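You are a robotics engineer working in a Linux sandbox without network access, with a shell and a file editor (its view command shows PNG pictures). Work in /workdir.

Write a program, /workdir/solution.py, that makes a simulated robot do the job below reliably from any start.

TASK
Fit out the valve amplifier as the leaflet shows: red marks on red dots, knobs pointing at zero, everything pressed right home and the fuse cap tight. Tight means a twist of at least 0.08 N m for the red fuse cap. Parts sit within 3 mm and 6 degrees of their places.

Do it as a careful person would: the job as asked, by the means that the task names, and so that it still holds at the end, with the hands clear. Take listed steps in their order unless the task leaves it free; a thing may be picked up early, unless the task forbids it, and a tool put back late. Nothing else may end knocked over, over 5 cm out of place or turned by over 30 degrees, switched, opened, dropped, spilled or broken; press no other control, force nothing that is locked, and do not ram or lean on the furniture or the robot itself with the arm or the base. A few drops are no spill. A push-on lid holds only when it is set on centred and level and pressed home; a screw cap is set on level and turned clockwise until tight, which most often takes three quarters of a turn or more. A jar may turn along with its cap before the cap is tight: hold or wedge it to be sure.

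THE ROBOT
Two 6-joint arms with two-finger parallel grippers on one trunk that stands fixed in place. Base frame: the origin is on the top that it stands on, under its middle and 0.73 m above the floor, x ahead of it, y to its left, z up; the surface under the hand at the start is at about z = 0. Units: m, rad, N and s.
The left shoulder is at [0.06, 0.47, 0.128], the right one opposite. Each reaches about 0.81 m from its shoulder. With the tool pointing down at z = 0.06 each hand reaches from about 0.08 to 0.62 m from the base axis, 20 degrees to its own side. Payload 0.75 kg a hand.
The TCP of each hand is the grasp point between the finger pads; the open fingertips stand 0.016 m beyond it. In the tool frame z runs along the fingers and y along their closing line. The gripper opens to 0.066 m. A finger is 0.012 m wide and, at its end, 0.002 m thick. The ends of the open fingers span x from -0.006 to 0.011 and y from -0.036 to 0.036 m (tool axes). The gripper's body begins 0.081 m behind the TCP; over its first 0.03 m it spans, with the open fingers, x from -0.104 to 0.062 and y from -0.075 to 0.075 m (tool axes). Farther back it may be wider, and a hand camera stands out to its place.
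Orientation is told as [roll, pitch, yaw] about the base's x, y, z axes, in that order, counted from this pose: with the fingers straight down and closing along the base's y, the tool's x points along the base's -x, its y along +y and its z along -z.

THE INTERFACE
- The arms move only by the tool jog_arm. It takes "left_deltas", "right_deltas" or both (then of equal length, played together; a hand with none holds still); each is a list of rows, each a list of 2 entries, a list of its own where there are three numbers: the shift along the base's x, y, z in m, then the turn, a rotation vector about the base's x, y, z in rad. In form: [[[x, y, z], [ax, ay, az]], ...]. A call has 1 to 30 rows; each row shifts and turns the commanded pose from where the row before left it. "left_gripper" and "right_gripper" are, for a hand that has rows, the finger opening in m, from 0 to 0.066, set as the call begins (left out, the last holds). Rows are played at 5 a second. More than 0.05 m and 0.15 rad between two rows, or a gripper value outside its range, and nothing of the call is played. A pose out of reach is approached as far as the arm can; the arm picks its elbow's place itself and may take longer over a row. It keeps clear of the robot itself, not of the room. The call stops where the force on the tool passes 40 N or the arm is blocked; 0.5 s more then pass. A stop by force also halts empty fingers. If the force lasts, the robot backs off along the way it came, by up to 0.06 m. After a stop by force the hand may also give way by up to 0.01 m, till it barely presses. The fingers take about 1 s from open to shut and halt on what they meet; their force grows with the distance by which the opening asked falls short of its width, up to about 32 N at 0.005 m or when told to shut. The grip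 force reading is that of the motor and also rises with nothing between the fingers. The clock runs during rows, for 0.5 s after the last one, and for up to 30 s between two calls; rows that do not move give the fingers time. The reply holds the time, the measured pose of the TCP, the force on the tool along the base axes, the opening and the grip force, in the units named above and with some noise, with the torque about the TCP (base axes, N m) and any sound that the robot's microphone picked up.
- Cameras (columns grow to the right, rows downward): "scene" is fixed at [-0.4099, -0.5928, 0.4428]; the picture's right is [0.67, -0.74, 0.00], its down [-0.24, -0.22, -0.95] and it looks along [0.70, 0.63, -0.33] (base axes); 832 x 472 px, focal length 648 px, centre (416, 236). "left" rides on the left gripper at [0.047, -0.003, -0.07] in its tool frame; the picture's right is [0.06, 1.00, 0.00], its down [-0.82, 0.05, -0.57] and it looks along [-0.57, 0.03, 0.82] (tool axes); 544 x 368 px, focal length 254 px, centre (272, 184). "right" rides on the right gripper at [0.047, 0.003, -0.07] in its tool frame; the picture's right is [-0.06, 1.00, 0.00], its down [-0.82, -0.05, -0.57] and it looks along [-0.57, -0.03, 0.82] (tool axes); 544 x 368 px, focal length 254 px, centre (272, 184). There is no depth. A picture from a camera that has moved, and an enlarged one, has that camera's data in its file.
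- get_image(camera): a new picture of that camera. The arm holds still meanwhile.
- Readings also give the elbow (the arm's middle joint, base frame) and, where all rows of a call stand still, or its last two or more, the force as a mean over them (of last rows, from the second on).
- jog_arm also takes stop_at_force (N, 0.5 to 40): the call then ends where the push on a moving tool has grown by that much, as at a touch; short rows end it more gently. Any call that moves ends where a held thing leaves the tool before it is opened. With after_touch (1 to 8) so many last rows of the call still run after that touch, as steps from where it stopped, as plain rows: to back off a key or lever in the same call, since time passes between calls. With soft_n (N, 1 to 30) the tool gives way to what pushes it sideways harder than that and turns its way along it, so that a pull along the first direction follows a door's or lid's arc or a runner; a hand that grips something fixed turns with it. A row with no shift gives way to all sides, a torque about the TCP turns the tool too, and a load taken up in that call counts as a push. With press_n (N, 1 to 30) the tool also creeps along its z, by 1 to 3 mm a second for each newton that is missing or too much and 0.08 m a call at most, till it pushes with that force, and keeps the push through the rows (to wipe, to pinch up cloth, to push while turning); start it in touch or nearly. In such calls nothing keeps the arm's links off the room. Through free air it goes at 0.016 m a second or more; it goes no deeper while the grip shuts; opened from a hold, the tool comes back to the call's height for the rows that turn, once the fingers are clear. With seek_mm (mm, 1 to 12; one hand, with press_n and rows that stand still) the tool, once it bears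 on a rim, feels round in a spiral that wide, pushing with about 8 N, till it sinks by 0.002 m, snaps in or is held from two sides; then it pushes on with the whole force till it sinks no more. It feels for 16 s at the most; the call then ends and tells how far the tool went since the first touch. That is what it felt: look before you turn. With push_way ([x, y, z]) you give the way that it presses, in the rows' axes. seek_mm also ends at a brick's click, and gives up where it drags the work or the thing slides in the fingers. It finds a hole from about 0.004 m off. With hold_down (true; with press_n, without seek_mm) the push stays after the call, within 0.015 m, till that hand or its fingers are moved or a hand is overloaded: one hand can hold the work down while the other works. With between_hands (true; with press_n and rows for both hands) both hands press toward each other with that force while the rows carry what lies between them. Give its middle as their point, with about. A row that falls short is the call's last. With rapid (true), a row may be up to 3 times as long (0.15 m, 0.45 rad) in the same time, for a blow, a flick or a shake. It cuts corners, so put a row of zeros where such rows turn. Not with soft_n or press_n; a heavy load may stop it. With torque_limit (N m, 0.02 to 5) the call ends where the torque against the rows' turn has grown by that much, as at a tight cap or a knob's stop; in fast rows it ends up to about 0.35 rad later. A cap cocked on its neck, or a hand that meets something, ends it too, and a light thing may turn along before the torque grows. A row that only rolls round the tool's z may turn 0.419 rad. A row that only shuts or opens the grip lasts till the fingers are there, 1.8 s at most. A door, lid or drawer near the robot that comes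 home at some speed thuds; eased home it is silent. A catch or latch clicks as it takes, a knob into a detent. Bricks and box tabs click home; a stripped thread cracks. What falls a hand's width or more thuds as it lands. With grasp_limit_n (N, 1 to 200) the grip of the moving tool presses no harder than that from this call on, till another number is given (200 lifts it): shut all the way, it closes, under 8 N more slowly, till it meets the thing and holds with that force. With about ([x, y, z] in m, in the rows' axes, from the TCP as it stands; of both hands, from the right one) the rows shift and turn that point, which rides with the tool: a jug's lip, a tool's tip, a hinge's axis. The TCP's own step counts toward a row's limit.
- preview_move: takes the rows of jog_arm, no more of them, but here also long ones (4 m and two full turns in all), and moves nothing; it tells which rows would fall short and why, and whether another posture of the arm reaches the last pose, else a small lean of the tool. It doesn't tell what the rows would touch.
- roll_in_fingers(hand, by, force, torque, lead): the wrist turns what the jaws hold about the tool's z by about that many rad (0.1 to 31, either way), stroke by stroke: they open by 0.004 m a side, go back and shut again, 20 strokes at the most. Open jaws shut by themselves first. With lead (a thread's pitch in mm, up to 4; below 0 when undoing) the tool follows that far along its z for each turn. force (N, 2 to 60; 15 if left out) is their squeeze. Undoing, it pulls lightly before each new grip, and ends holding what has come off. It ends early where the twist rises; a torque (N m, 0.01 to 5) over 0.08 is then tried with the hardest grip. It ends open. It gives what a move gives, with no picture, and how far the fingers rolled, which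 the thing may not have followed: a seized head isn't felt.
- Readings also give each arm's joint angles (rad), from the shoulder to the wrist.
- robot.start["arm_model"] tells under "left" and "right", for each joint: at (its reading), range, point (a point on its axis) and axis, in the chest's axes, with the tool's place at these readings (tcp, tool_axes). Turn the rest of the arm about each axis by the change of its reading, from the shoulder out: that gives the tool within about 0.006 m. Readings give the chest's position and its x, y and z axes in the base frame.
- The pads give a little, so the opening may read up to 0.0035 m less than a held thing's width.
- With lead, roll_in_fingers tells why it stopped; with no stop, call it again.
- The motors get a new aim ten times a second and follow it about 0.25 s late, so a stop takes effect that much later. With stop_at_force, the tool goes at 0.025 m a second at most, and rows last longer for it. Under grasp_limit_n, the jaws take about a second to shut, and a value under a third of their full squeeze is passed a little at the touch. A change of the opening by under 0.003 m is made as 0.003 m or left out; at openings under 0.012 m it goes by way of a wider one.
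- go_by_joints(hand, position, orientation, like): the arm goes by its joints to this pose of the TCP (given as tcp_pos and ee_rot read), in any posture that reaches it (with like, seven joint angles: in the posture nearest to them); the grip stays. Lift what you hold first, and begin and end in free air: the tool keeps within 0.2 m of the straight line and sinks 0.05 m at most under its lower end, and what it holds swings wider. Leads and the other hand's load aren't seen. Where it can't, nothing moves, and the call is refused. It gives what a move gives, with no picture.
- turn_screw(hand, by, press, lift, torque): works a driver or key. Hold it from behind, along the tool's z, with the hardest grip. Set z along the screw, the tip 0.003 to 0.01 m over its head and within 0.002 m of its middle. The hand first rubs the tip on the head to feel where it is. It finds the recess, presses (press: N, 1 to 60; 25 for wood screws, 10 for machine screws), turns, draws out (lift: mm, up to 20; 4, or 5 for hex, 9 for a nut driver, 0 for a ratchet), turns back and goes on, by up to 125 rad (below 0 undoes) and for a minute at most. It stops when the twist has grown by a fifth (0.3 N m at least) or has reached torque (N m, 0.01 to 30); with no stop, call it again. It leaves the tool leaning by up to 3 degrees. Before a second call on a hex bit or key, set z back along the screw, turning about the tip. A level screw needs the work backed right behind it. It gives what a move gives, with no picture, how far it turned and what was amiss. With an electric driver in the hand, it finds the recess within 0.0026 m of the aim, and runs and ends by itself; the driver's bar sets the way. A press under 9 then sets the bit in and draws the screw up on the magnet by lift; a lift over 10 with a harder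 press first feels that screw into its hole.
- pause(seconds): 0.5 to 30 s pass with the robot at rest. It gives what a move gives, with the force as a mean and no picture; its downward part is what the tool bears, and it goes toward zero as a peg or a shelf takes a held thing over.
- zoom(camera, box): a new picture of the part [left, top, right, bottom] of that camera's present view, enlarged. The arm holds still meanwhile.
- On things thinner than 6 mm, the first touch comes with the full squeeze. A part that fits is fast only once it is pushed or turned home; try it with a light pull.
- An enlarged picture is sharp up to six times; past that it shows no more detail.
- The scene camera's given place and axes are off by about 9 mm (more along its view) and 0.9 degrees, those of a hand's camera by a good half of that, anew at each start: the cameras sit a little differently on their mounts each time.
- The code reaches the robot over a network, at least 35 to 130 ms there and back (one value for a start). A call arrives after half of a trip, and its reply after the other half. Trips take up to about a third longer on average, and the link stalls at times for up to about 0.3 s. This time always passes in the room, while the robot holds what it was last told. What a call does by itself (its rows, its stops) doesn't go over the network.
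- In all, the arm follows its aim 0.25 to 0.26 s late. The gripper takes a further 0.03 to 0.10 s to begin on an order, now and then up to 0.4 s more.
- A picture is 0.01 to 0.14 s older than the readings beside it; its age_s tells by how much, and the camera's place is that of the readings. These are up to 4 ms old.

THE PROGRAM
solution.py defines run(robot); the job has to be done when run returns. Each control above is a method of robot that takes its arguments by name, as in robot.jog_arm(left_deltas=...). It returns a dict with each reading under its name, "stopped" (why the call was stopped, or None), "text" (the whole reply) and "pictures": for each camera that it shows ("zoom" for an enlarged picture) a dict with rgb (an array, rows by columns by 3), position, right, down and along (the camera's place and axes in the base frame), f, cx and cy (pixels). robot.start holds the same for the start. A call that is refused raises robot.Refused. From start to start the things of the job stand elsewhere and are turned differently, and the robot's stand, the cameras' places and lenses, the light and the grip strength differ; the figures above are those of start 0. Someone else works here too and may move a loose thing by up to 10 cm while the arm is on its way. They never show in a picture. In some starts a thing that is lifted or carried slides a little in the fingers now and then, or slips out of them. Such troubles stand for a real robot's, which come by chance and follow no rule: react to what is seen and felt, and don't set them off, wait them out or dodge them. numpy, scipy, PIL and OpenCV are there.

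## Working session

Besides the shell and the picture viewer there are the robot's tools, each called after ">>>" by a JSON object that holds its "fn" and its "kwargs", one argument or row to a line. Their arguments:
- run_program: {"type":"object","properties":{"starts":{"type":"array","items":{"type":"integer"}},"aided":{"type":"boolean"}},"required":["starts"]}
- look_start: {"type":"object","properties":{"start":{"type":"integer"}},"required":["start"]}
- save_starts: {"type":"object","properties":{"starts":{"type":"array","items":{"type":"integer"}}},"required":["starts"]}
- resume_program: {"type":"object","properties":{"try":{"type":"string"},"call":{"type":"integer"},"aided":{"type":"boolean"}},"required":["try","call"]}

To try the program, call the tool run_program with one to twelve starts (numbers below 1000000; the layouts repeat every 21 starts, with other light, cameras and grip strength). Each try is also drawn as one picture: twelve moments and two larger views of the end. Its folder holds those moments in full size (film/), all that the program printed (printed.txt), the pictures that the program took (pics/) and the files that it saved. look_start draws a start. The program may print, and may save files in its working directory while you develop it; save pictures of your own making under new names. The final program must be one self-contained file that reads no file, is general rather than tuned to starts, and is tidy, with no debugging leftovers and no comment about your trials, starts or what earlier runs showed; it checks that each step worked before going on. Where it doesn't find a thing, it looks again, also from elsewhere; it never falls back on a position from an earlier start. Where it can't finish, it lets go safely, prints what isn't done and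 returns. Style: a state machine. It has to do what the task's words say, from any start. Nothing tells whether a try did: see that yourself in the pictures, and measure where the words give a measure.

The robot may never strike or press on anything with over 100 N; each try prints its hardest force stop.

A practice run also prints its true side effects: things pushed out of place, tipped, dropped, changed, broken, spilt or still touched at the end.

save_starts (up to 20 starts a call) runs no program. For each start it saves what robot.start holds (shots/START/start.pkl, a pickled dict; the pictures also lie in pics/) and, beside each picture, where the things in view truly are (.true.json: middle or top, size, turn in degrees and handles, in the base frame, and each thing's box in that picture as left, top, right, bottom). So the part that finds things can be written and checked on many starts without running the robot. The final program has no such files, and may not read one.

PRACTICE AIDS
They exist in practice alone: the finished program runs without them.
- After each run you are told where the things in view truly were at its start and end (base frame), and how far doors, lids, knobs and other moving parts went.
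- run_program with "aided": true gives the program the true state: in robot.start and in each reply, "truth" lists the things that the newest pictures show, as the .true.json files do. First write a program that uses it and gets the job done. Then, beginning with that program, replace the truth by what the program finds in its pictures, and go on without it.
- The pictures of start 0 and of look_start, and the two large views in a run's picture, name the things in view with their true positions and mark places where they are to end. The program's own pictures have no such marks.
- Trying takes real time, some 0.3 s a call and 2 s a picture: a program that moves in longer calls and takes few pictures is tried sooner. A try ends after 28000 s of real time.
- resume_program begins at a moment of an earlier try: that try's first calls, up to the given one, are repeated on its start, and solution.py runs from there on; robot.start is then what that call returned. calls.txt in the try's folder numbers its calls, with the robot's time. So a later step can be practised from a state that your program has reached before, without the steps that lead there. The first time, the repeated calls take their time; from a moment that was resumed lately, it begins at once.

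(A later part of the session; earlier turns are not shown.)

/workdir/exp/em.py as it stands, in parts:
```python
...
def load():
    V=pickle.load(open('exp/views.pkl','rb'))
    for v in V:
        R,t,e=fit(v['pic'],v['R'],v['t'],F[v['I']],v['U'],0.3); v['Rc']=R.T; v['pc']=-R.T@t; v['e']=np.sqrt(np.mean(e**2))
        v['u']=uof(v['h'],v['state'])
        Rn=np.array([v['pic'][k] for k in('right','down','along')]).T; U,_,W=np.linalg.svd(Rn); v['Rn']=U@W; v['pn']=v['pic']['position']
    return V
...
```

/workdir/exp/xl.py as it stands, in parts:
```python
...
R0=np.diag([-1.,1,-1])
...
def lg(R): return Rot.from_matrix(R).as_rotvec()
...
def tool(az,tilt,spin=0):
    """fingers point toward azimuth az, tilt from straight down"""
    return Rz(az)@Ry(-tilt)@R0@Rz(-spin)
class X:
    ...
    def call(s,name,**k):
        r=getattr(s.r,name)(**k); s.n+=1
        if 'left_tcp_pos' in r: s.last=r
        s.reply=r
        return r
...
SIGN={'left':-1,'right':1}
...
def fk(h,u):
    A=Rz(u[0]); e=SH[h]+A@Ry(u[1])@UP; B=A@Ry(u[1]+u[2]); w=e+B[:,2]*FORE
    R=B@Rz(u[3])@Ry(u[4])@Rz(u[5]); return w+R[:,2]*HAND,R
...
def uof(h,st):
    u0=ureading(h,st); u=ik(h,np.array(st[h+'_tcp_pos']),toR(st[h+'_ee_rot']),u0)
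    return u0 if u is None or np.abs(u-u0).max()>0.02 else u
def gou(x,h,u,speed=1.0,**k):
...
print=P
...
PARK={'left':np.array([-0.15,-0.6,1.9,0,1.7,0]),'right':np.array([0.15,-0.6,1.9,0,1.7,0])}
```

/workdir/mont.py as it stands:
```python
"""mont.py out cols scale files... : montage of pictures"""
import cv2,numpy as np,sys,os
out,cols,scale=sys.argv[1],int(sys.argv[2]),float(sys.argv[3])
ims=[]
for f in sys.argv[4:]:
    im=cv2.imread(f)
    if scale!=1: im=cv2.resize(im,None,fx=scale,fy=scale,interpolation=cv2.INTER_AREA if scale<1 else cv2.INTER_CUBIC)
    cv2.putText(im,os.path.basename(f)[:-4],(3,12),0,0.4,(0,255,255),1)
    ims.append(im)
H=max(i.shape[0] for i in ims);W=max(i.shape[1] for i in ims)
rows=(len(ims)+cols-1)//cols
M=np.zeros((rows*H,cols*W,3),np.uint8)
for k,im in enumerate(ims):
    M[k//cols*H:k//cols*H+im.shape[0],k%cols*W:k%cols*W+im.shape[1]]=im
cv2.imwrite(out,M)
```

```bash
cd /workdir; cat exp/ch1.py; cat exp/em.py; cat exp/fr.py; cat solution.py
```

```text
import sys; sys.path.insert(0,'/workdir/exp')
from xl import *
from builtins import print
import cv2
from scipy.optimize import least_squares
np.set_printoptions(precision=2,suppress=True,linewidth=200)
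m0=pickle.load(open('exp/ch0.pkl','rb'))
F=[];kind=[]
for k in('h1','h2','h3','h4','red','jack','d1','d2'):
    for p in m0[k]: F.append(p); kind.append('hole' if k[0]=='h' else k if k[0]!='d' else 'dot')
F=np.array(F); kind=np.array(kind)
RAD=dict(hole=0.0019,red=0.0026,jack=0.0022,dot=0.0009)
def chan(rgb,k):
    f=rgb.astype(np.float32)
    if k=='red': return f[...,0]-f[...,1]
    if k=='dot': return f[...,0]
    return -f[...,0]
def pr(pic,R,t,X):
    c=X@R.T+t; return np.stack([pic['cx']+pic['f']*c[...,0]/c[...,2],pic['cy']+pic['f']*c[...,1]/c[...,2]],-1)-0.5
def match(pic,ch,R,t,X,k,search):
    r=RAD[k]; st=r/4; n=int(search/st)+9
    g=np.arange(-n,n+1)*st; G=np.stack([*np.meshgrid(g,g),np.zeros((2*n+1,)*2)],-1)+X
    uv=pr(pic,R,t,G).astype(np.float32); c=uv[n,n]
    if not(4<c[0]<ch.shape[1]-4 and 4<c[1]<ch.shape[0]-4): return None
    pa=cv2.remap(ch,uv[...,0],uv[...,1],cv2.INTER_LINEAR,borderMode=cv2.BORDER_REPLICATE)
    w=8 if k in('dot',) else 6 if k=='red' else 7 if k=='hole' else 5
    y,x=np.mgrid[-w:w+1,-w:w+1]; T=cv2.GaussianBlur(np.clip(4.5-np.hypot(x,y),0,1).astype(np.float32),(0,0),1.0)
    s=cv2.matchTemplate(pa,T,cv2.TM_CCOEFF_NORMED); sc=cv2.matchTemplate(pa,T,cv2.TM_CCOEFF)/((T-T.mean())**2).sum()
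    s=np.where(sc>15,s,0)
    j,i=np.unravel_index(s[1:-1,1:-1].argmax(),(s.shape[0]-2,)*2); j+=1;i+=1
    if s[j,i]<0.72: return None
    dx=0.5*(s[j,i-1]-s[j,i+1])/(s[j,i-1]-2*s[j,i]+s[j,i+1]-1e-9); dy=0.5*(s[j-1,i]-s[j+1,i])/(s[j-1,i]-2*s[j,i]+s[j+1,i]-1e-9)
    if max(abs(dx),abs(dy))>1: return None
    return pr(pic,R,t,X+np.array([i+dx+w-n,j+dy+w-n,0])*st)
def fit(pic,R,t,X,U,sc):
    def res(v): return (pr(pic,rv(v[:3])@R,t+v[3:],X)-U).ravel()
    v=least_squares(res,np.zeros(6),loss='cauchy',f_scale=sc).x
    return rv(v[:3])@R,t+v[3:],np.linalg.norm(res(v).reshape(-1,2),axis=1)
TT=np.zeros((170,320),np.float32)
for cx,cy in((-104,26),(-56,26),(-4,26),(56,38)): TT[85+cy-17:85+cy+17,160+cx-17:160+cx+17]=1
TM=TT[80:155,20:250]
def coarse(pic,R,t):
    f=pic['rgb'].astype(np.float32); wh=f.min(2)
    best=(-1,)
    for a in np.radians(np.arange(-16,17,2)):
      for s in(0.9,0.95,1,1.05,1.1):
        g=np.stack([*np.meshgrid(np.arange(-200,150)*s,np.arange(-60,130)*s),np.zeros((190,350))],-1)/1000@Rz(a).T+[0,0,0.044]
        uv=pr(pic,R,t,g).astype(np.float32); im=cv2.remap(wh,uv[...,0],uv[...,1],cv2.INTER_LINEAR,borderValue=60)
        r=cv2.matchTemplate(im,TM,cv2.TM_CCOEFF_NORMED); _,m,_,l=cv2.minMaxLoc(r)
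        if m>best[0]:
            X=F.copy(); Y=(np.c_[X[:,0]*1000+140+l[0]-200,X[:,1]*1000+5+l[1]-60,0*X[:,0]]*s/1000)@Rz(a).T+[0,0,0.044]
            X[:,2]=0.044
            best=(m,X[:15],pr(pic,R,t,Y)[:15])
    return best
def locate(pic,R,t,F=F):
    m,X,U=coarse(pic,R,t)
    R,t,_=fit(pic,R,t,X,U,5)
    chs={k:chan(pic['rgb'],k) for k in RAD}
    for search,ks in((0.004,('hole','red')),(0.006,RAD),(0.004,RAD),(0.002,RAD),(0.001,RAD)):
        ob=[(i,match(pic,chs[k],R,t,F[i],k,search)) for i,k in enumerate(kind) if k in ks]; ob=[o for o in ob if o[1] is not None]
        if len(ob)<8: return None
        I=np.array([o[0] for o in ob]);U=np.array([o[1] for o in ob])
        R,t,e=fit(pic,R,t,F[I],U,1.0)
    g=e<1.5
    return R,t,I[g],U[g],m,e[g]
if __name__=='__main__':
    V=[]
    for s in(5,6,14):
        L=pickle.load(open(f'runs/006_start{s}/log.pkl','rb'))
        for n,l in enumerate(L):
            if l['tag']!='cal': continue
            ch=[t for t in l['truth'] if t['name']=='amplifier chassis']
            if not ch: continue
            ch=ch[0]; pic=l['pic']; Rw=np.array([pic['right'],pic['down'],pic['along']])
            C=np.array(ch['centre'])*[1,1,0]; R=Rw@Rz(np.radians(ch['yaw'])); t=Rw@(C-pic['position']); U_,_,V_=np.linalg.svd(R); R=U_@V_
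            r=locate(pic,R,t)
            if r is None or len(r[2])<22: continue
            V.append(dict(s=s,n=n,h=l['cam'],pic={k:v for k,v in pic.items() if k!='rgb'},R=r[0],t=r[1],I=r[2],U=r[3],state=l['state'],ch=ch))
            print(s,n,len(r[2]),'%.2f'%np.median(r[5]),end=' | ')
    pickle.dump(V,open('exp/views.pkl','wb'))
    from scipy.sparse import lil_matrix
    N=len(F)
    def res(v):
        X=F+v[:3*N].reshape(-1,3); o=[]
        for k,w in enumerate(V):
            p=v[3*N+6*k:3*N+6*k+6]; o.append((pr(w['pic'],rv(p[:3])@w['R'],w['t']+p[3:],X[w['I']])-w['U']).ravel())
        return np.r_[np.concatenate(o),v[:3*N]*300]
    S=lil_matrix((len(res(np.zeros(3*N+6*len(V)))),3*N+6*len(V))); r=0
    for k,w in enumerate(V):
        for i in w['I']:
            S[r:r+2,3*i:3*i+3]=1; S[r:r+2,3*N+6*k:3*N+6*k+6]=1; r+=2
    for i in range(3*N): S[r+i,i]=1
    o=least_squares(res,np.zeros(3*N+6*len(V)),jac_sparsity=S,loss='soft_l1',f_scale=0.3,x_scale='jac',max_nfev=40)
    print('\nrms',np.sqrt(np.mean(o.fun**2)))
    X=F+o.x[:3*N].reshape(-1,3)
    for k,p in zip(kind,X): print(k,p*1000,end='; ')
import sys; sys.path.insert(0,'/workdir/exp')
from xl import *
from builtins import print
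from ch1 import pr,fit
from scipy.optimize import least_squares
np.set_printoptions(precision=2,suppress=True,linewidth=200)
TOP=0.040
F=[]
for cx in(-104,-56,-4): F+=[(cx,35.75,3),(cx-8,26,3),(cx+8,26,3),(cx,19.5,3)]
F+=[(49,42,3),(63,42,3),(56,29.5,3)]+[(c,6,.1) for c in(-104,-56,-4)]+[(56,18,.1)]+[(-130,54,1),(-130,-2,1),(24,54,1),(24,-2,1)]
for cx in(-80,-10): F+=[(cx+21*np.cos(a),-46+21*np.sin(a),0) for a in np.radians(240-30*np.arange(10))]
F=np.array(F)/1000+[0,0,TOP]
def load():
    V=pickle.load(open('exp/views.pkl','rb'))
    for v in V:
        R,t,e=fit(v['pic'],v['R'],v['t'],F[v['I']],v['U'],0.3); v['Rc']=R.T; v['pc']=-R.T@t; v['e']=np.sqrt(np.mean(e**2))
        v['u']=uof(v['h'],v['state'])
        Rn=np.array([v['pic'][k] for k in('right','down','along')]).T; U,_,W=np.linalg.svd(Rn); v['Rn']=U@W; v['pn']=v['pic']['position']
    return V
def frames(h,u):
    A=Rz(u[0]); e=SH[h]+A@Ry(u[1])@UP; B=A@Ry(u[1]+u[2]); w=e+B[:,2]*FORE; C=B@Rz(u[3]); R=C@Ry(u[4])@Rz(u[5])
    ax=np.array([[0,0,1],A[:,1],A[:,1],B[:,2],C[:,1],R[:,2]]); pt=np.array([SH[h],SH[h],e,w,w,w])
    return ax,pt,e,w,R
if __name__=='__main__':
    V=load(); print('pnp rms',np.median([v['e'] for v in V]))
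    for s in(6,14):
      for h in SIGN:
        W=[v for v in V if v['s']==s and v['h']==h]
        ch=W[0]['ch']; C=np.array(ch['centre'])*[1,1,0]; Rc=Rz(np.radians(ch['yaw']))
        print(s,h)
        for v in W[::2]:
            ax,pt,e,w,R=frames(h,v['u'])
            dR=lg(Rc@v['Rc']@v['Rn'].T)
            p,Rt=fk(h,v['u'])
            print(v['u'],'dp',(C+Rc@v['pc']-v['pn'])*1000,'dr',np.degrees(Rz(-v['u'][0])@dR),'mount',Rt.T@(v['pn']-p)*1000)
from em import *
np.set_printoptions(precision=1,suppress=True,linewidth=200)
g=np.array([0,0,-1.])
def tau(h,u):
    ax,pt,e,w,R=frames(h,u); B=(w-e)/FORE
    ms=[(SH[h]+(e-SH[h])*0.7,0.8,1),(e+B*0.1,0.32,2),(e+B*0.24,0.41,3),(w+R[:,2]*0.045,0.12,4),(w+R[:,2]*0.11-R[:,0]*0.02,0.45,5)]
    return np.array([sum(m*9.8*ax[j]@np.cross(p-pt[j],g) for p,m,k in ms if k>=j) for j in range(6)])
for s in(5,9):
  jl=pickle.load(open(f'runs/007_start{s}/jl.pkl','rb'))
  for h in SIGN:
    D=[]
    for hh,tag,uc,st in jl:
        if hh!=h: continue
        u=uof(h,st); ax,pt,e,w,R=frames(h,u); p=np.array(st[h+'_tcp_pos'])
        t=np.array([a@(np.cross(p-q,st[h+'_wrist_force'])+st[h+'_moment']) for a,q in zip(ax,pt)])
        D.append((tag,uc,u,t,tau(h,u)))
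    Rs=fk(h,D[0][1])[1]; dR=Rs.T@R0
    U=np.array([d[2] for d in D]); T=np.array([d[3] for d in D]); G=np.array([d[4] for d in D])
    def uc(x): return np.array([ik(h,fk(h,d[1])[0]+x[:3],fk(h,d[1])[1]@dR@rv(x[3:6]),d[1]) for d in D])
    def res(x): return np.r_[(U-uc(x)-T*x[6:12]-G*x[12:18]).ravel(),x[3:6]*3,x[6:]*0.01]
    x=least_squares(res,np.zeros(18)).x; r=res(x)[:6*len(D)].reshape(-1,6)
    print(s,h,'off',x[:6]*1000,'c_fric',x[6:12]*1000,'c_grav',x[12:]*1000,'res',r.std(0)*1000)
    UC=uc(x)+G*x[12:]
    out=[]
    for j in range(6):
        idx=[i for i in range(1,len(D)) if D[i][0]=='step']
        def f(p): return np.array([np.clip(U[i-1,j],UC[i,j]+p[1]-p[0],UC[i,j]+p[1]+p[0])-U[i,j] for i in idx])
        o=least_squares(f,[0.008,0]); out.append([*(o.x*1000),o.fun.std()*1000])
    print('   band,bias,res',np.round(out,1).tolist())
    if s==9 and h=='right':
        for i in list(range(3,12))+list(range(31,42)): print(D[i][0],(UC[i]-UC[i-1])*1000,(U[i]-U[i-1])*1000,(U[i]-UC[i])*1000,G[i])
import sys; sys.path.insert(0,'/workdir/exp')
from xl import *
def run(robot):
    x=X(robot); x.mount={h:cam_in_tool(h,robot.start) for h in SIGN}
    rng=np.random.default_rng(2); jl=[]
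    def rec(h,tag): jl.append((h,tag,ik(h,*x.cmd[h],uof(h,x.last)),{k:v for k,v in x.last.items() if k not in('pictures',)}))
    for h in SIGN: rec(h,'start')
    for h in SIGN: gou(x,h,PARK[h]); rec(h,'park')
    for h in SIGN:
        s=SIGN[h]
        for base in([0.6*s,-0.3,1.7,0.3*s,1.4,0.3],[0.5*s,0.25,1.2,-0.4*s,1.0,-0.5]):
            u=np.array(base); gou(x,h,u); rec(h,'base')
            for k in range(22):
                u=u+rng.choice([-1,1],6)*rng.choice([0.002,0.006,0.012,0.03],6)
                gou(x,h,u); rec(h,'step')
                if k%5==0: x.rel(h,[0,0,0],still=3); rec(h,'still')
        gou(x,h,PARK[h])
    print(x.last['text'])
    pickle.dump(jl,open('jl.pkl','wb'))
    # gripper portraits: left hand hangs in the middle, right hand looks
    for spin,g in((0,0.066),(np.pi/2,0.066),(np.pi/4,0.03),(0,0.03)):
        p=np.array([0.27,0.17,0.25]); R=tool(0,0,spin-np.pi/2)
        gou(x,'left',ik('left',p,R),grip=g)
        if spin==0 and g>0.05:
            c,Rc=x.mount['right']; R=tool(np.pi/2,np.radians(65),0); u=ik('right',np.array([0.27,-0.03,0.27]),R); print(u)
            gou(x,'right',u); print(x.last['text'])
        x.rel('left',[0,0,0],still=2)
        x.pic('right',tag='grip'); x.pic('right',[200,100,340,200],tag='grip')
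    # falling short
    gou(x,'right',PARK['right'])
    r=x.rel('left',[-0.25,-0.12,0]); print(r['text'],r['stopped']); print(x.cmd['left'][0])
    r=x.rel('left',[0.1,0,0]); print(r['text'],r['stopped'])
    x.save()
```

View /workdir/start0/pics/000_scene.png

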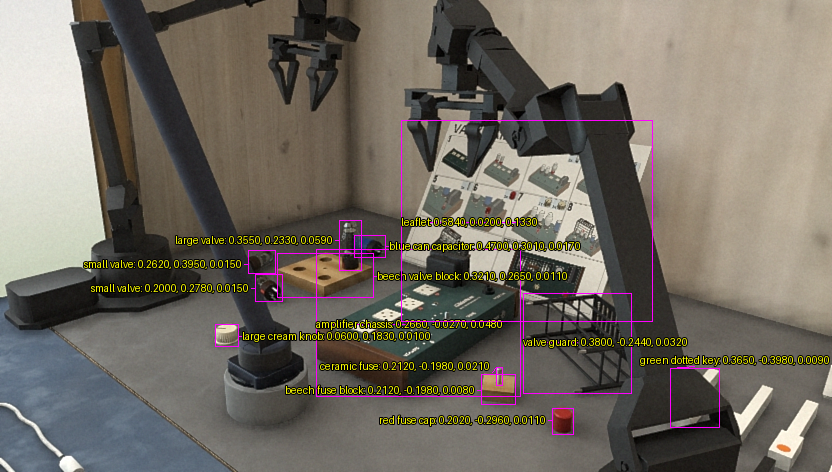

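```bash
cd /workdir; ls runs runs/*/ | head -80; ls v; ls shots/0 shots/0/pics; cat shots/0/pics/000_scene.true.json | head -c 3500; python3 -c "
import pickle
s=pickle.load(open('shots/0/start.pkl','rb'))
print(s.keys()); print(s['text'][:1500])"
```

```text
runs:
003_start2
004_start5
005_start5
006_start14
006_start5
006_start6
007_start5
007_start9

runs/003_start2/:
pics

runs/004_start5/:
calls.txt
film
film.png
pics
printed.txt
solution.py

runs/005_start5/:
calls.txt
film
film.png
pics
printed.txt
solution.py

runs/006_start14/:
calls.txt
film
film.png
jl.pkl
log.pkl
log.txt
pics
printed.txt
solution.py

runs/006_start5/:
calls.txt
film
film.png
jl.pkl
log.pkl
log.txt
pics
printed.txt
solution.py

runs/006_start6/:
calls.txt
film
film.png
jl.pkl
log.pkl
log.txt
pics
printed.txt
solution.py

runs/007_start5/:
calls.txt
film
film.png
jl.pkl
log.pkl
log.txt
pics
printed.txt
solution.py

runs/007_start9/:
calls.txt
film
film.png
jl.pkl
log.pkl
log.txt
a.png
b.png
scenes0.png
scenes12.png
scenes18.png
scenes6.png
shots/0:
pics
start.pkl

shots/0/pics:
000_left.json
000_left.png
000_left.true.json
000_right.json
000_right.png
000_right.true.json
000_scene.json
000_scene.png
000_scene.true.json
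{"time_s": 0.0, "things": [{"name": "amplifier chassis", "centre": [0.266, -0.027, 0.048], "size": [0.304, 0.154, 0.095], "yaw": 5.0, "tilt": 0, "foot_top_z": [0.0, 0.095], "box": [316, 249, 520, 396]}, {"name": "ceramic fuse", "centre": [0.212, -0.198, 0.021], "size": [0.006, 0.006, 0.032], "yaw": -58.0, "tilt": 0, "foot_top_z": [0.005, 0.037], "box": [496, 367, 502, 385]}, {"name": "small valve", "centre": [0.262, 0.395, 0.015], "size": [0.031, 0.031, 0.089], "yaw": -65.0, "tilt": 91, "foot_top_z": [-0.004, 0.034], "box": [248, 250, 275, 273]}, {"name": "small valve", "centre": [0.2, 0.278, 0.015], "size": [0.031, 0.031, 0.089], "yaw": -8.0, "tilt": 91, "foot_top_z": [-0.004, 0.034], "box": [255, 274, 282, 301]}, {"name": "large valve", "centre": [0.355, 0.233, 0.059], "size": [0.039, 0.039, 0.107], "yaw": -102.0, "tilt": 0, "foot_top_z": [0.005, 0.112], "box": [339, 220, 361, 270]}, {"name": "blue can capacitor", "centre": [0.47, 0.301, 0.017], "size": [0.034, 0.034, 0.078], "yaw": -174.0, "tilt": 90, "foot_top_z": [0.0, 0.034], "box": [354, 235, 385, 257]}, {"name": "red fuse cap", "centre": [0.202, -0.296, 0.011], "size": [0.022, 0.022, 0.022], "yaw": 122.0, "tilt": 0, "foot_top_z": [0.0, 0.022], "box": [552, 408, 573, 434]}, {"name": "large cream knob", "centre": [0.06, 0.183, 0.01], "size": [0.035, 0.035, 0.019], "yaw": -142.0, "tilt": 0, "foot_top_z": [0.0, 0.019], "box": [215, 324, 238, 346]}, {"name": "valve guard", "centre": [0.38, -0.244, 0.032], "size": [0.162, 0.064, 0.143], "yaw": 57.0, "tilt": 90, "foot_top_z": [0.0, 0.064], "box": [523, 293, 631, 393]}, {"name": "beech fuse block", "centre": [0.212, -0.198, 0.008], "size": [0.04, 0.04, 0.016], "yaw": -58.0, "tilt": 0, "foot_top_z": [0.0, 0.016], "box": [481, 374, 515, 404]}, {"name": "beech valve block",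 "centre": [0.321, 0.265, 0.011], "size": [0.124, 0.124, 0.021], "yaw": -87.0, "tilt": 0, "foot_top_z": [0.0, 0.021], "box": [277, 253, 373, 297]}, {"name": "leaflet", "centre": [0.584, 0.02, 0.133], "size": [0.42, 0.193, 0.265], "yaw": -90.0, "tilt": 0, "foot_top_z": [0.0, 0.265], "box": [401, 120, 652, 321]}, {"name": "green dotted key", "centre": [0.365, -0.398, 0.009], "size": [0.022, 0.14, 0.018], "yaw": -89.0, "tilt": 0, "foot_top_z": [0.0, 0.018], "box": [670, 368, 719, 427]}]}dict_keys(['stopped', 'text', 't', 'left_tcp_pos', 'left_ee_rot', 'left_wrist_force', 'left_moment', 'left_opening', 'left_finger_force', 'left_joint angles', 'left_elbow', 'right_tcp_pos', 'right_ee_rot', 'right_wrist_force', 'right_moment', 'right_opening', 'right_finger_force', 'right_joint angles', 'right_elbow', 'chest position', 'chest axes', 'pictures', 'arm_model'])
t: 0.0
left_tcp_pos: [0.3031, 0.2891, 0.3282]
left_ee_rot: [0.012, 0.014, -0.002]
left_wrist_force: [-0.3, -0.3, 0.5]
left_moment: [0.02, 0.02, 0.01]
left_opening: 0.0659
left_finger_force: 0.0
left_joint angles: [0.641, -0.124, 0.0, 1.374, 0.0, 1.911, 0.637]
left_elbow: [0.0779, 0.4571, 0.4328]
right_tcp_pos: [0.2849, -0.044, 0.267]
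right_ee_rot: [-0.021, 0.01, 0.007]
right_wrist_force: [1.1, 0.1, -0.3]
right_moment: [-0.01, -0.01, 0.0]
right_opening: 0.0659
right_finger_force: 0.2
right_joint angles: [1.086, 0.56, 0.0, 0.613, 0.0, 1.991, 1.077]
right_elbow: [0.1582, -0.284, 0.3511]
chest position: [-0.0, -0.0001, 0.1281]
chest axes: [[1.0, 0.0, 0.0], [0.0, 1.0, 0.0], [0.0, 0.0, 1.0]]
```

```bash
cd /workdir; ls runs/007_start9/pics | head -30; python3 mont.py v/a.png 2 1.4 $(ls runs/007_start9/pics/*_right.png | tail -4)
```

```text
000_left.json
000_left.png
000_right.json
000_right.png
000_scene.json
000_scene.png
141_right.json
141_right.png
142_zoom.json
142_zoom.png
146_right.json
146_right.png
147_zoom.json
147_zoom.png
150_right.json
150_right.png
151_zoom.json
151_zoom.png
155_right.json
155_right.png
156_zoom.json
156_zoom.png
```

View /workdir/v/a.png

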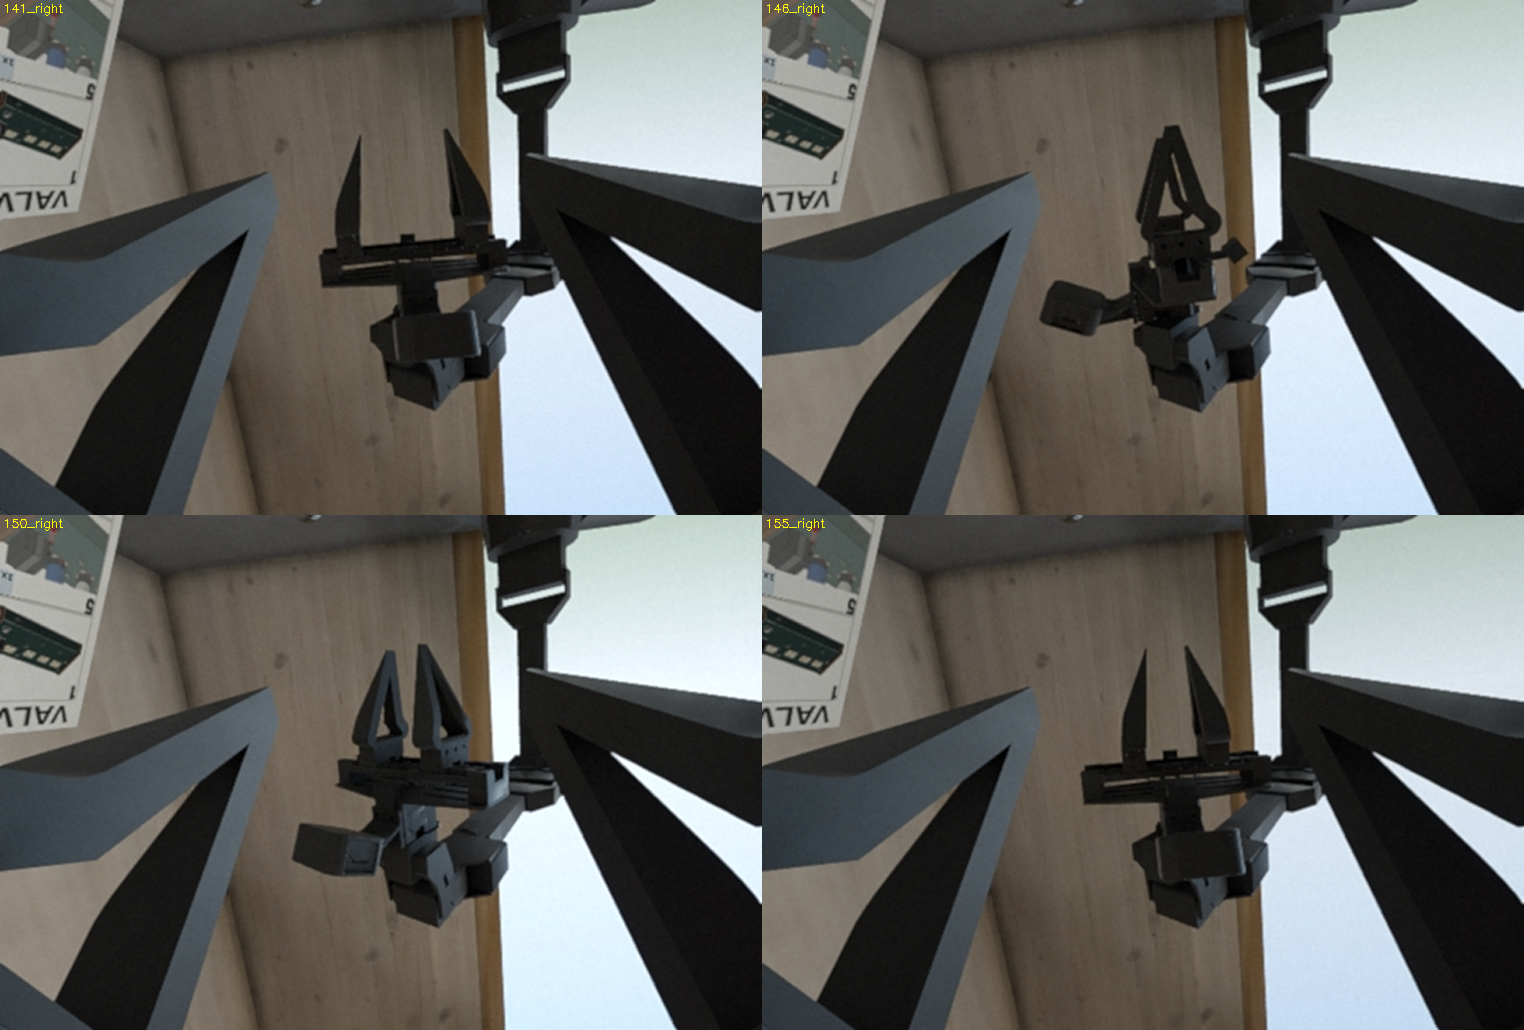

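```bash
mkdir -p /workdir/src; cd /workdir
cat > src/00_head.py <<'EOF'
"""Fits out the valve amplifier: valves, capacitor, fuse, fuse cap, knobs and guard.

Units are m, rad, N and s unless a name or a comment says otherwise. A pose is a 4 x 4 matrix.
"""
import itertools
from dataclasses import dataclass, field

import cv2
import numpy as np
from scipy.optimize import least_squares
from scipy.spatial.transform import Rotation

MM = 0.001
DEG = np.pi / 180
UP = np.array([0.0, 0.0, 1.0])


class Setback(Exception):
    """A step did not work; the message says how that showed."""
EOF
cat > src/10_geometry.py <<'EOF'
# ------------------------------------------------------------------------------------------------
# Geometry
# ------------------------------------------------------------------------------------------------

def shift(vector):
    """The pose(s) that move by a vector."""
    vector = np.asarray(vector, float)
    pose = np.zeros(vector.shape[:-1] + (4, 4)) + np.eye(4)
    pose[..., :3, 3] = vector
    return pose


def turn(axis, angle):
    """The pose(s) that turn about the axis 'x', 'y' or 'z'."""
    angle = np.asarray(angle, float)
    i, j = {"x": (1, 2), "y": (2, 0), "z": (0, 1)}[axis]
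    pose = np.zeros(angle.shape + (4, 4)) + np.eye(4)
    pose[..., i, i] = pose[..., j, j] = np.cos(angle)
    pose[..., j, i] = np.sin(angle)
    pose[..., i, j] = -np.sin(angle)
    return pose


def motion(vector):
    """The pose for six numbers: a shift, then a rotation vector."""
    pose = shift(vector[:3])
    pose[:3, :3] = cv2.Rodrigues(np.array(vector[3:6], float))[0]
    return pose


def rotation_vector(pose):
    return Rotation.from_matrix(pose[..., :3, :3]).as_rotvec()


def numbers(pose):
    """The six numbers of a pose; undoes motion()."""
    return np.concatenate([pose[..., :3, 3], rotation_vector(pose)], -1)


def inverse(pose):
    return np.linalg.inv(pose)


def moved(pose, points):
    """Points (n x 3) given in the frame of the pose(s), told in the frame outside."""
    return np.asarray(points, float) @ np.swapaxes(pose[..., :3, :3], -1, -2) + pose[..., None, :3, 3]


def place(pose, point=(0, 0, 0)):
    """One point given in the frame of the pose(s), told in the frame outside."""
    return pose[..., :3, :3] @ np.asarray(point, float) + pose[..., :3, 3]


def on_table(x, y, yaw, z=0.0):
    return shift([x, y, z]) @ turn("z", yaw)


def heading(pose):
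    """The direction of a pose's x axis, seen from above."""
    return np.arctan2(pose[..., 1, 0], pose[..., 0, 0])


def lean(pose):
    """The angle between a pose's z axis and the upright."""
    return np.arccos(np.clip(pose[..., 2, 2], -1, 1))


def wrapped(angle):
    return (angle + np.pi) % (2 * np.pi) - np.pi


def length(vectors):
    return np.linalg.norm(vectors, axis=-1)


def unit(vectors):
    return vectors / (length(vectors)[..., None] + 1e-12)


def grid(*axes):
    """All combinations of the values, one array for each list of values."""
    return [values.ravel() for values in np.meshgrid(*axes, indexing="ij")]


def circle(count):
    return np.arange(count) * 2 * np.pi / count


def between(first, last, count):
    """Poses from the first to the last along a straight line, both included."""
    share = np.linspace(0, 1, count)[:, None]
    poses = shift(place(first) + share * (place(last) - place(first)))
    swing = rotation_vector(last @ inverse(first))
    poses[:, :3, :3] = Rotation.from_rotvec(share * swing).as_matrix() @ first[:3, :3]
    return poses


def pointing(azimuth, tilt, roll):
    """Tool orientation(s): the fingers lean from straight down toward the azimuth, then roll."""
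    return turn("z", azimuth) @ turn("y", np.pi - np.asarray(tilt)) @ turn("z", roll)
EOF
cat > src/20_kinematics.py <<'EOF'
# ------------------------------------------------------------------------------------------------
# Kinematics of one arm. The six joints: waist, shoulder, elbow, forearm roll, wrist, tool roll.
# ------------------------------------------------------------------------------------------------

SIDES = {"left": 1, "right": -1}
SHOULDER = np.array([0.06, 0.47, 0.128])
UPPER_ARM = np.array([0.0596, 0.0, 0.3])
FOREARM = 0.3
HAND = 0.1998
JOINT_LOW = np.array([-3.05, -1.81, 0.04, -3.05, -1.83, -3.05])
JOINT_HIGH = np.array([3.05, 1.22, 3.10, 3.05, 2.19, 3.05])


def shoulder_of(side):
    return SHOULDER * [1, side, 1]


def link_poses(side, joints):
    """The frames after each of the six joints, and the tool's."""
    joints = np.moveaxis(np.asarray(joints, float), -1, 0)
    waist = shift(shoulder_of(side)) @ turn("z", joints[0])
    upper_arm = waist @ turn("y", joints[1])
    elbow = upper_arm @ shift(UPPER_ARM) @ turn("y", joints[2])
    forearm = elbow @ shift(UP * FOREARM) @ turn("z", joints[3])
    wrist = forearm @ turn("y", joints[4])
    hand = wrist @ turn("z", joints[5])
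    return waist, upper_arm, elbow, forearm, wrist, hand, hand @ shift(UP * HAND)


def tool_pose(side, joints):
    return link_poses(side, joints)[-1]


def solve_joints(side, tool, bend=1):
    """The joints for tool pose(s), NaN where out of reach; bend is the sign of the wrist's angle."""
    wrist = place(tool, -UP * HAND) - shoulder_of(side)
    waist = np.arctan2(wrist[..., 1], wrist[..., 0])
    upper, crook = length(UPPER_ARM), np.arctan2(UPPER_ARM[0], UPPER_ARM[2])
    cosine = (length(wrist) ** 2 - upper ** 2 - FOREARM ** 2) / (2 * upper * FOREARM)
    fold = np.arccos(np.clip(cosine, -1, 1))
    shoulder = (np.arctan2(length(wrist[..., :2]), wrist[..., 2]) - crook
                - np.arctan2(FOREARM * np.sin(fold), upper + FOREARM * np.cos(fold)))
    rest = turn("y", -shoulder - fold - crook) @ turn("z", -waist) @ tool
    joints = np.stack([waist, shoulder, fold + crook,
                       np.arctan2(bend * rest[..., 1, 2], bend * rest[..., 0, 2]),
                       bend * lean(rest),
                       np.arctan2(bend * rest[..., 2, 1], -bend * rest[..., 2, 0])], -1)
    return np.where(np.abs(cosine)[..., None] <= 1, joints, np.nan)


def jacobian(side, joints, point):
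    """How a point on the hand moves (rows 0 to 2) and turns (rows 3 to 5) with each joint."""
    frames = link_poses(side, joints)
    columns = []
    for frame, index in zip(frames, (2, 1, 1, 2, 1, 2)):
        axis = frame[..., :3, index]
        columns.append(np.concatenate([np.cross(axis, point - place(frame)), axis], -1))
    return np.stack(columns, -1)
EOF
cat > build.py <<'EOF'
import glob,sys
src='\n\n'.join(open(f).read() for f in sorted(glob.glob('/workdir/src/*.py')))
open('/workdir/core.py','w').write(src)
if len(sys.argv)>1: open('/workdir/solution.py','w').write(src)
print(len(src.splitlines()),'lines')
EOF
python3 build.py
cat > solution.py <<'EOF'
import sys; sys.path.insert(0,'/workdir/exp')
from xl import *
def e_of(R): return Rot.from_matrix(R@R0).as_euler('xyz').tolist()
def like(h,u):
    s=SIGN[h]; return [float(v) for v in (s*u[0],u[1],0,u[2],s*u[3],u[4],s*u[5])]
def run(robot):
    x=X(robot); rng=np.random.default_rng(int(robot.start['left_tcp_pos'][0]*1e4)); jl=[]
    def rec(h,tag,uc): jl.append((h,tag,uc,{k:v for k,v in x.last.items() if k not in('pictures',)}))
    for h in SIGN: gou(x,h,PARK[h])
    for h in SIGN:
        s=SIGN[h]; n=0
        while n<7:
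            u=np.array([s*rng.uniform(0.2,1.1),rng.uniform(-0.7,0.6),rng.uniform(0.8,2.0),rng.uniform(-1.5,1.5),rng.uniform(0.4,1.8),rng.uniform(-2.5,2.5)])
            p,R=fk(h,u)
            if not(0.24<p[2]<0.45 and 0.22<p[0]<0.45 and R[2,2]<-0.1 and p[1]*s<0.1): continue
            n+=1; t=x.last['t']; u0=uof(h,x.last)
            try: r=x.call('go_by_joints',hand=h,position=p.tolist(),orientation=e_of(R),like=like(h,u))
            except robot.Refused as e: print('refused',e); continue
            x.cmd[h]=(p,R); rec(h,'gbj',u)
            print(h,'dt %.1f'%(r['t']-t),'maxd %.2f'%np.abs(u-u0).max(),np.round((uof(h,r)-u)*1000,1),r['text'].split('\n')[0][:200])
            for d in(1,-1):
                gou(x,h,u+d*0.05); gou(x,h,u); rec(h,d,u)
                print('    ',d,np.round((uof(h,x.last)-u)*1000,1))
        gou(x,h,PARK[h])
    print(x.last['text'])
    pickle.dump(jl,open('jl.pkl','wb'))
    # keep-out map by preview
    pv=[]
    h='left'; gou(x,h,np.array([-0.7,-0.2,1.3,0,1.7,0]))
    t0=time.time()
    for k in range(3):
        p=np.array([0.0+0.05*k,0.05,0.1]); R=tool(-1.5,0.3,0); p0,R1=x.cmd[h]; n=30
        r=robot.preview_move(left_deltas=[[((p-p0)/n).tolist(),(lg(R@R1.T)/n).tolist()]]*n)
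        print(r['text'],time.time()-t0,[k for k in r])
EOF
```

```text
181 lines
```

>>> {"fn": "run_program", "kwargs": {
  "starts": [3,8],
  "aided": true
}}

```text
start 3: the program ran to its end; ended at 103 s after 78 calls; force stops 0; side effects: none; picture: runs/008_start3/film.png
truly, at the start (base frame, m): amplifier chassis middle [0.361, 0.006, 0.048], turned -85.0 degrees; small valve middle [0.163, 0.281, 0.015], turned -21.0 degrees; small valve middle [0.219, 0.139, 0.015], turned 9.0 degrees; large valve middle [0.338, 0.237, 0.059], turned -105.0 degrees; blue can capacitor middle [0.433, 0.294, 0.017], turned 26.0 degrees; red fuse cap middle [0.199, -0.287, 0.011], turned 103.0 degrees; large cream knob middle [0.037, 0.081, 0.01], turned 114.0 degrees; small cream knob middle [0.2, 0.023, 0.01], turned 140.0 degrees; valve guard middle [0.34, -0.283, 0.032], turned -70.0 degrees; beech valve block middle [0.305, 0.27, 0.011], turned -90.0 degrees; beech fuse block middle [0.179, -0.133, 0.008], turned -87.0 degrees; leaflet middle [0.582, 0.029, 0.133], turned -91.0 degrees; green dotted key middle [0.365, -0.398, 0.009], turned -89.0 degrees
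truly, at the end (base frame, m): amplifier chassis middle [0.361, 0.006, 0.048], turned -85.0 degrees; small valve middle [0.163, 0.281, 0.015], turned -21.0 degrees; small valve middle [0.219, 0.139, 0.015], turned 9.0 degrees; large valve middle [0.338, 0.237, 0.059], turned -105.0 degrees; blue can capacitor middle [0.433, 0.294, 0.017], turned 26.0 degrees; red fuse cap middle [0.199, -0.287, 0.011], turned 103.0 degrees; large cream knob middle [0.037, 0.081, 0.01], turned 114.0 degrees; small cream knob middle [0.2, 0.023, 0.01], turned 140.0 degrees; valve guard middle [0.34, -0.283, 0.032], turned -70.0 degrees; black key middle [0.22, -0.445, 0.015], turned -89.0 degrees; black key middle [0.22, -0.5, 0.015], turned -92.0 degrees; purple dotted key middle [0.365, -0.452, 0.009], turned -90.0 degrees; black key middle [0.22, -0.555, 0.015], turned -86.0 degrees; green dotted key middle [0.365, -0.398, 0.009], turned -89.0 degrees; orange dotted key middle [0.365, -0.506, 0.009], turned -91.0 degrees; blue dotted key middle [0.365, -0.56, 0.009], turned -89.0 degrees

start 8: the program ran to its end; ended at 103 s after 78 calls; force stops 0; side effects: none; picture: runs/008_start8/film.png
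truly, at the start (base frame, m): amplifier chassis middle [0.38, 0.016, 0.048], turned -87.0 degrees; ceramic fuse middle [0.244, -0.161, 0.021], turned -85.0 degrees; small valve middle [0.389, 0.411, 0.015], turned -177.0 degrees; small valve middle [0.206, 0.275, 0.015], turned 147.0 degrees; large valve middle [0.39, 0.274, 0.018], turned 168.0 degrees; blue can capacitor middle [0.053, 0.193, 0.017], turned 38.0 degrees; red fuse cap middle [0.227, -0.236, 0.011], turned -108.0 degrees; small cream knob middle [0.133, 0.029, 0.01], turned -39.0 degrees; valve guard middle [0.445, -0.304, 0.032], turned -7.0 degrees; beech fuse block middle [0.244, -0.161, 0.008], turned -85.0 degrees; beech valve block middle [0.305, 0.27, 0.011], turned -90.0 degrees; leaflet middle [0.584, 0.02, 0.133], turned -90.0 degrees; green dotted key middle [0.365, -0.398, 0.009], turned -89.0 degrees
truly, at the end (base frame, m): amplifier chassis middle [0.38, 0.016, 0.048], turned -87.0 degrees; ceramic fuse middle [0.244, -0.161, 0.021], turned -85.0 degrees; small valve middle [0.389, 0.411, 0.015], turned -177.0 degrees; small valve middle [0.206, 0.275, 0.015], turned 147.0 degrees; large valve middle [0.39, 0.274, 0.018], turned 168.0 degrees; blue can capacitor middle [0.053, 0.193, 0.017], turned 38.0 degrees; red fuse cap middle [0.227, -0.236, 0.011], turned -108.0 degrees; large cream knob middle [0.201, 0.158, 0.01], turned -58.0 degrees; small cream knob middle [0.133, 0.029, 0.01], turned -39.0 degrees; valve guard middle [0.445, -0.304, 0.032], turned -7.0 degrees; black key middle [0.22, -0.445, 0.015], turned -89.0 degrees; black key middle [0.22, -0.5, 0.015], turned -92.0 degrees; purple dotted key middle [0.365, -0.452, 0.009], turned -90.0 degrees; green dotted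 key middle [0.365, -0.398, 0.009], turned -89.0 degrees; black key middle [0.22, -0.555, 0.015], turned -86.0 degrees; orange dotted key middle [0.365, -0.506, 0.009], turned -91.0 degrees
```

```bash
cd /workdir; cut -c1-900 runs/008_start3/log.txt
```

```text
left dt 2.2 maxd 1.67 [ 5.1  1.4 22.3 -1.8  9.5 14.6] t: 7.0
     1 [ 5.1 23.7 15.8  8.7 11.5 -0.4]
     -1 [-8.   5.1  3.9 -0.  -4.5 -8. ]
left dt 2.3 maxd 1.97 [-4.   2.  26.9  0.3 -7.7 -8.2] t: 13.4
     1 [ 3.1 17.2 36.9  6.8 -5.1  7.1]
     -1 [-2.6 -0.  21.2  2.1 -9.  -0.8]
left dt 2.2 maxd 1.82 [ 3.8  8.5  3.5  9.3  2.4 11.6] t: 20.1
     1 [ 1.1 38.  19.4  8.7  2.   9.4]
     -1 [ 0.3 19.   0.9  0.3 -0.9  5.4]
left dt 2.1 maxd 1.28 [ 3.1 31.6 26.6 -1.8 -5.4 -9.8] t: 26.4
     1 [ 4.6 27.3 35.3  0.5  0.5 11. ]
     -1 [ 3.1 13.5 -7.2 -7.4  4.2 -2.8]
left dt 2.2 maxd 1.94 [-3.4 23.6 -1.4 -0.3 -0.3  4.8] t: 32.9
     1 [ 6.2 19.9 23.8 -0.6 -3.8  4.1]
     -1 [-0.4  2.5  2.6 -5.5 -5.3 -1.3]
left dt 3.1 maxd 3.04 [ 4.4  8.9  2.7 -9.7 -2.  -2.1] t: 40.2
     1 [ 1.5 13.6 16.4 -0.5  7.5  1.5]
     -1 [-9.6 -5.4  6.5 -5.6  0.8 -9.7]
left dt 1.8 maxd 0.93 [-1.3  2.  18.6  1.6  3.4  7.4] t: 46.3
     1 [ 2.2 13.3 20.7  4.6  5.2  7.8]
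     -1 [-4.1 -0.9  0.9 -1.6 -2.1 -6. ]
right dt 1.7 maxd 0.77 [-7.1  0.8 21.   4.3  1.6  4.4] t: 53.9
     1 [ 2.8 13.5 26.6  0.3  2.2  2. ]
     -1 [-2.1 -0.8  6.5 -5.2 -1.3 -7.5]
right dt 2.0 maxd 1.62 [ 5.1  3.7  1.6  1.6  8.5 -6.6] t: 60.1
     1 [ 4.1 15.6 25.6  4.3  7.5  6.2]
     -1 [-3.8 -1.8  5.8 -5.3  3.8 -0.8]
right dt 3.1 maxd 3.03 [-3.3 18.  19.3 -8.7  0.   6.2] t: 67.3
     1 [-2.4 18.5 18.6  1.8 12.2  1.2]
     -1 [-6.9 -4.2  3.6 -3.3  6.2 -6.7]
right dt 2.6 maxd 2.35 [-4.1  6.7 20.8 -9.4  4.4  1.2] t: 74.2
     1 [  4.9  35.6  10.3 -13.6  14.1  20.7]
     -1 [-0.8 11.3  1.4 -5.7 -0.8  0.5]
right dt 2.7 maxd 2.56 [ -3.8  33.9   0.5 -15.2   0.4  15.1] t: 80.9
     1 [-1.8 33.4 12.4 -4.5 11.9  9.4]
     -1 [ -1.3   4.3   2.2 -12.7  -0.4  -4.7]
right dt 3.2 maxd 3.37 [ 5.4 20.1 -1.9 -6.3  5.3 -2.9] t: 88.4
     1 [ 7.6 17.9 17.6 -5.6  3.8  5.7]
     -1 [ -2.8   0.    2.8 -14.5  -2.8  -6.7]
right dt 1.4 maxd 0.57 [-4.2  2.9 19.5  0.4  1.9  5.6] t: 94.1
     1 [ 5.8 29.  11.8 -1.2  5.4 10.1]
     -1 [-4.   3.   3.  -6.7 -1.  -8.1]
t: 100.8
left_tcp_pos: [0.255, 0.4399, 0.2884]
left_ee_rot: [0.002, -0.125, -0.15]
left_wrist_force: [-0.1, 0.7, -0.3]
left_moment: [-0.04, 0.0, 0.04]
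left_opening: 0.0659
left_finger_force: 0.0
left_joint angles: [0.155, -0.592, 0.0, 1.906, -0.002, 1.702, 0.003]
left_elbow: [-0.0571, 0.4879, 0.4101]
right_tcp_pos: [0.2556, -0.4382, 0.2905]
right_ee_rot: [0.002, -0.129, 0.149]
right_wrist_force: [2.4, 1.7, 2.3]
right_moment: [0.06, 0.05, -0.03]
right_opening: 0.0659
right_finger_force: 0.1
right_joint angles: [0.161, -0.588, 0.0, 1.895, 0.0, 1.705, 0.012]
right_elbow: [-0.055, -0.4889, 0.4109]
right joints allow a turn about the tool's z of: [2.967, -2.967]
chest position: [-0.0001, 0.0001, 0.1278]
chest axes: [[1.0, 0.0, 0.0], [0.0, 1.0, 0.0], [0.0, 0.0, 1.0]]
left hand would fall short: row 16, 17, 18, 19, 20, 21, 22, 23, 24, 25, 26, 27, 28, 29, 30 (row 16: the arm would meet the robot's body; short by 0.006 m and 0.017 rad; no clear posture reaches the last pose from here) 0.44469332695007324 ['stopped', 'text', 'left hand would fall short', 'truth', 'pictures']
left hand would fall short: row 19, 20, 21, 22, 23, 24, 25, 26, 27, 28, 29, 30 (row 19: the arm would meet the robot's body; short by 0.005 m and 0.0 rad; no clear posture reaches the last pose from here; it does with the tool turned by [-0.035, 0.506, -0.157] rad about the base axes) 0.738471508026123 ['stopped', 'text', 'left hand would fall short', 'truth', 'pictures']
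left hand would fall short: row 24, 25, 26, 27, 28, 29, 30 (row 24: the arm would meet the robot's body; short by 0.014 m and 0.035 rad; no clear posture reaches the last pose from here; it does with the tool turned by [-0.017, 0.244, -0.07] rad about the base axes) 0.9590861797332764 ['stopped', 'text', 'left hand would fall short', 'truth', 'pictures']
```

```bash
cd /workdir; cat > exp/fr2.py <<'EOF'
import sys; sys.path[:0]=['/workdir','/workdir/exp']
from core import *
import pickle, xl
np.set_printoptions(precision=2,suppress=True,linewidth=200)
for s in(3,8):
    jl=pickle.load(open(f'runs/008_start{s}/jl.pkl','rb'))
    A=[];B=[];D=[];T=[]
    for h,tag,uc,st in jl:
        if tag=='gbj': continue
        side=SIDES[h]; u=xl.uof(h,st); fr=link_poses(side,u)
        cols=[]
        for k,p in((2,place(fr[2])),(3,place(fr[3])),(6,place(fr[5],[0,0,0.1])),(6,place(fr[5],[-0.05,0,0.1]))):
            t=-jacobian(side,u,p)[2].copy(); t[k:]=0; cols.append(t)
        cols[3]=cols[3]-cols[2]
        A.append(cols);B.append(u-uc);D.append(tag)
        T.append(jacobian(side,u,place(fr[6])).T@np.r_[st[h+'_wrist_force'],st[h+'_moment']])
    A=np.array(A);B=np.array(B)*1000;D=np.array(D);T=np.array(T)
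    for j in range(6):
        M=np.c_[A[:,:,j],D]; c=np.linalg.lstsq(M.T@M+1e-4*np.eye(5),M.T@B[:,j],rcond=None)[0]
        M2=np.c_[A[:,:,j],T[:,j]]; c2=np.linalg.lstsq(M2.T@M2+1e-4*np.eye(5),M2.T@B[:,j],rcond=None)[0]
        print(s,j,c,'res %.1f'%(M@c-B[:,j]).std(),'| torque',c2,'res %.1f'%(M2@c2-B[:,j]).std())
EOF
python3 exp/fr2.py
```

```text
3 0 [0.   0.   0.   0.   3.13] res 3.0 | torque [0.   0.   0.   0.   5.04] res 4.0
3 1 [ 27.71  14.87  18.38 -27.5    9.5 ] res 3.7 | torque [ 23.37  22.08   7.61 -41.32   8.65] res 4.1
3 2 [ 0.   44.9  -5.6  66.28  8.42] res 6.8 | torque [ 0.   40.53 -5.05 70.33  8.21] res 7.5
3 3 [ 0.    0.   89.57 -7.19  2.91] res 3.6 | torque [ 0.    0.   86.25 -8.36  1.89] res 4.6
3 4 [  0.     0.    76.98 -53.43   3.29] res 4.2 | torque [  0.     0.    76.16 -45.86   7.47] res 4.9
3 5 [ 0.    0.   -0.   41.31  5.46] res 4.6 | torque [ 0.    0.   -0.   21.93 71.13] res 4.6
8 0 [0.   0.   0.   0.   4.63] res 2.7 | torque [0.   0.   0.   0.   6.64] res 4.9
8 1 [ -0.54  50.74 -12.22   8.84  10.5 ] res 3.3 | torque [34.02  2.13 22.65  5.28  9.98] res 4.2
8 2 [  0.    25.44  12.49 -24.91   6.16] res 5.0 | torque [  0.    31.55   7.23 -50.19   6.39] res 4.6
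8 3 [ 0.    0.   86.42 14.53  3.17] res 4.0 | torque [ 0.    0.   85.27 14.22  0.95] res 5.1
8 4 [ 0.    0.   48.72 -8.51  4.07] res 3.2 | torque [  0.     0.    51.06 -13.77   3.22] res 5.0
8 5 [ 0.    0.   -0.   37.05  4.48] res 4.3 | torque [ 0.    0.   -0.   35.54 59.4 ] res 3.9
```

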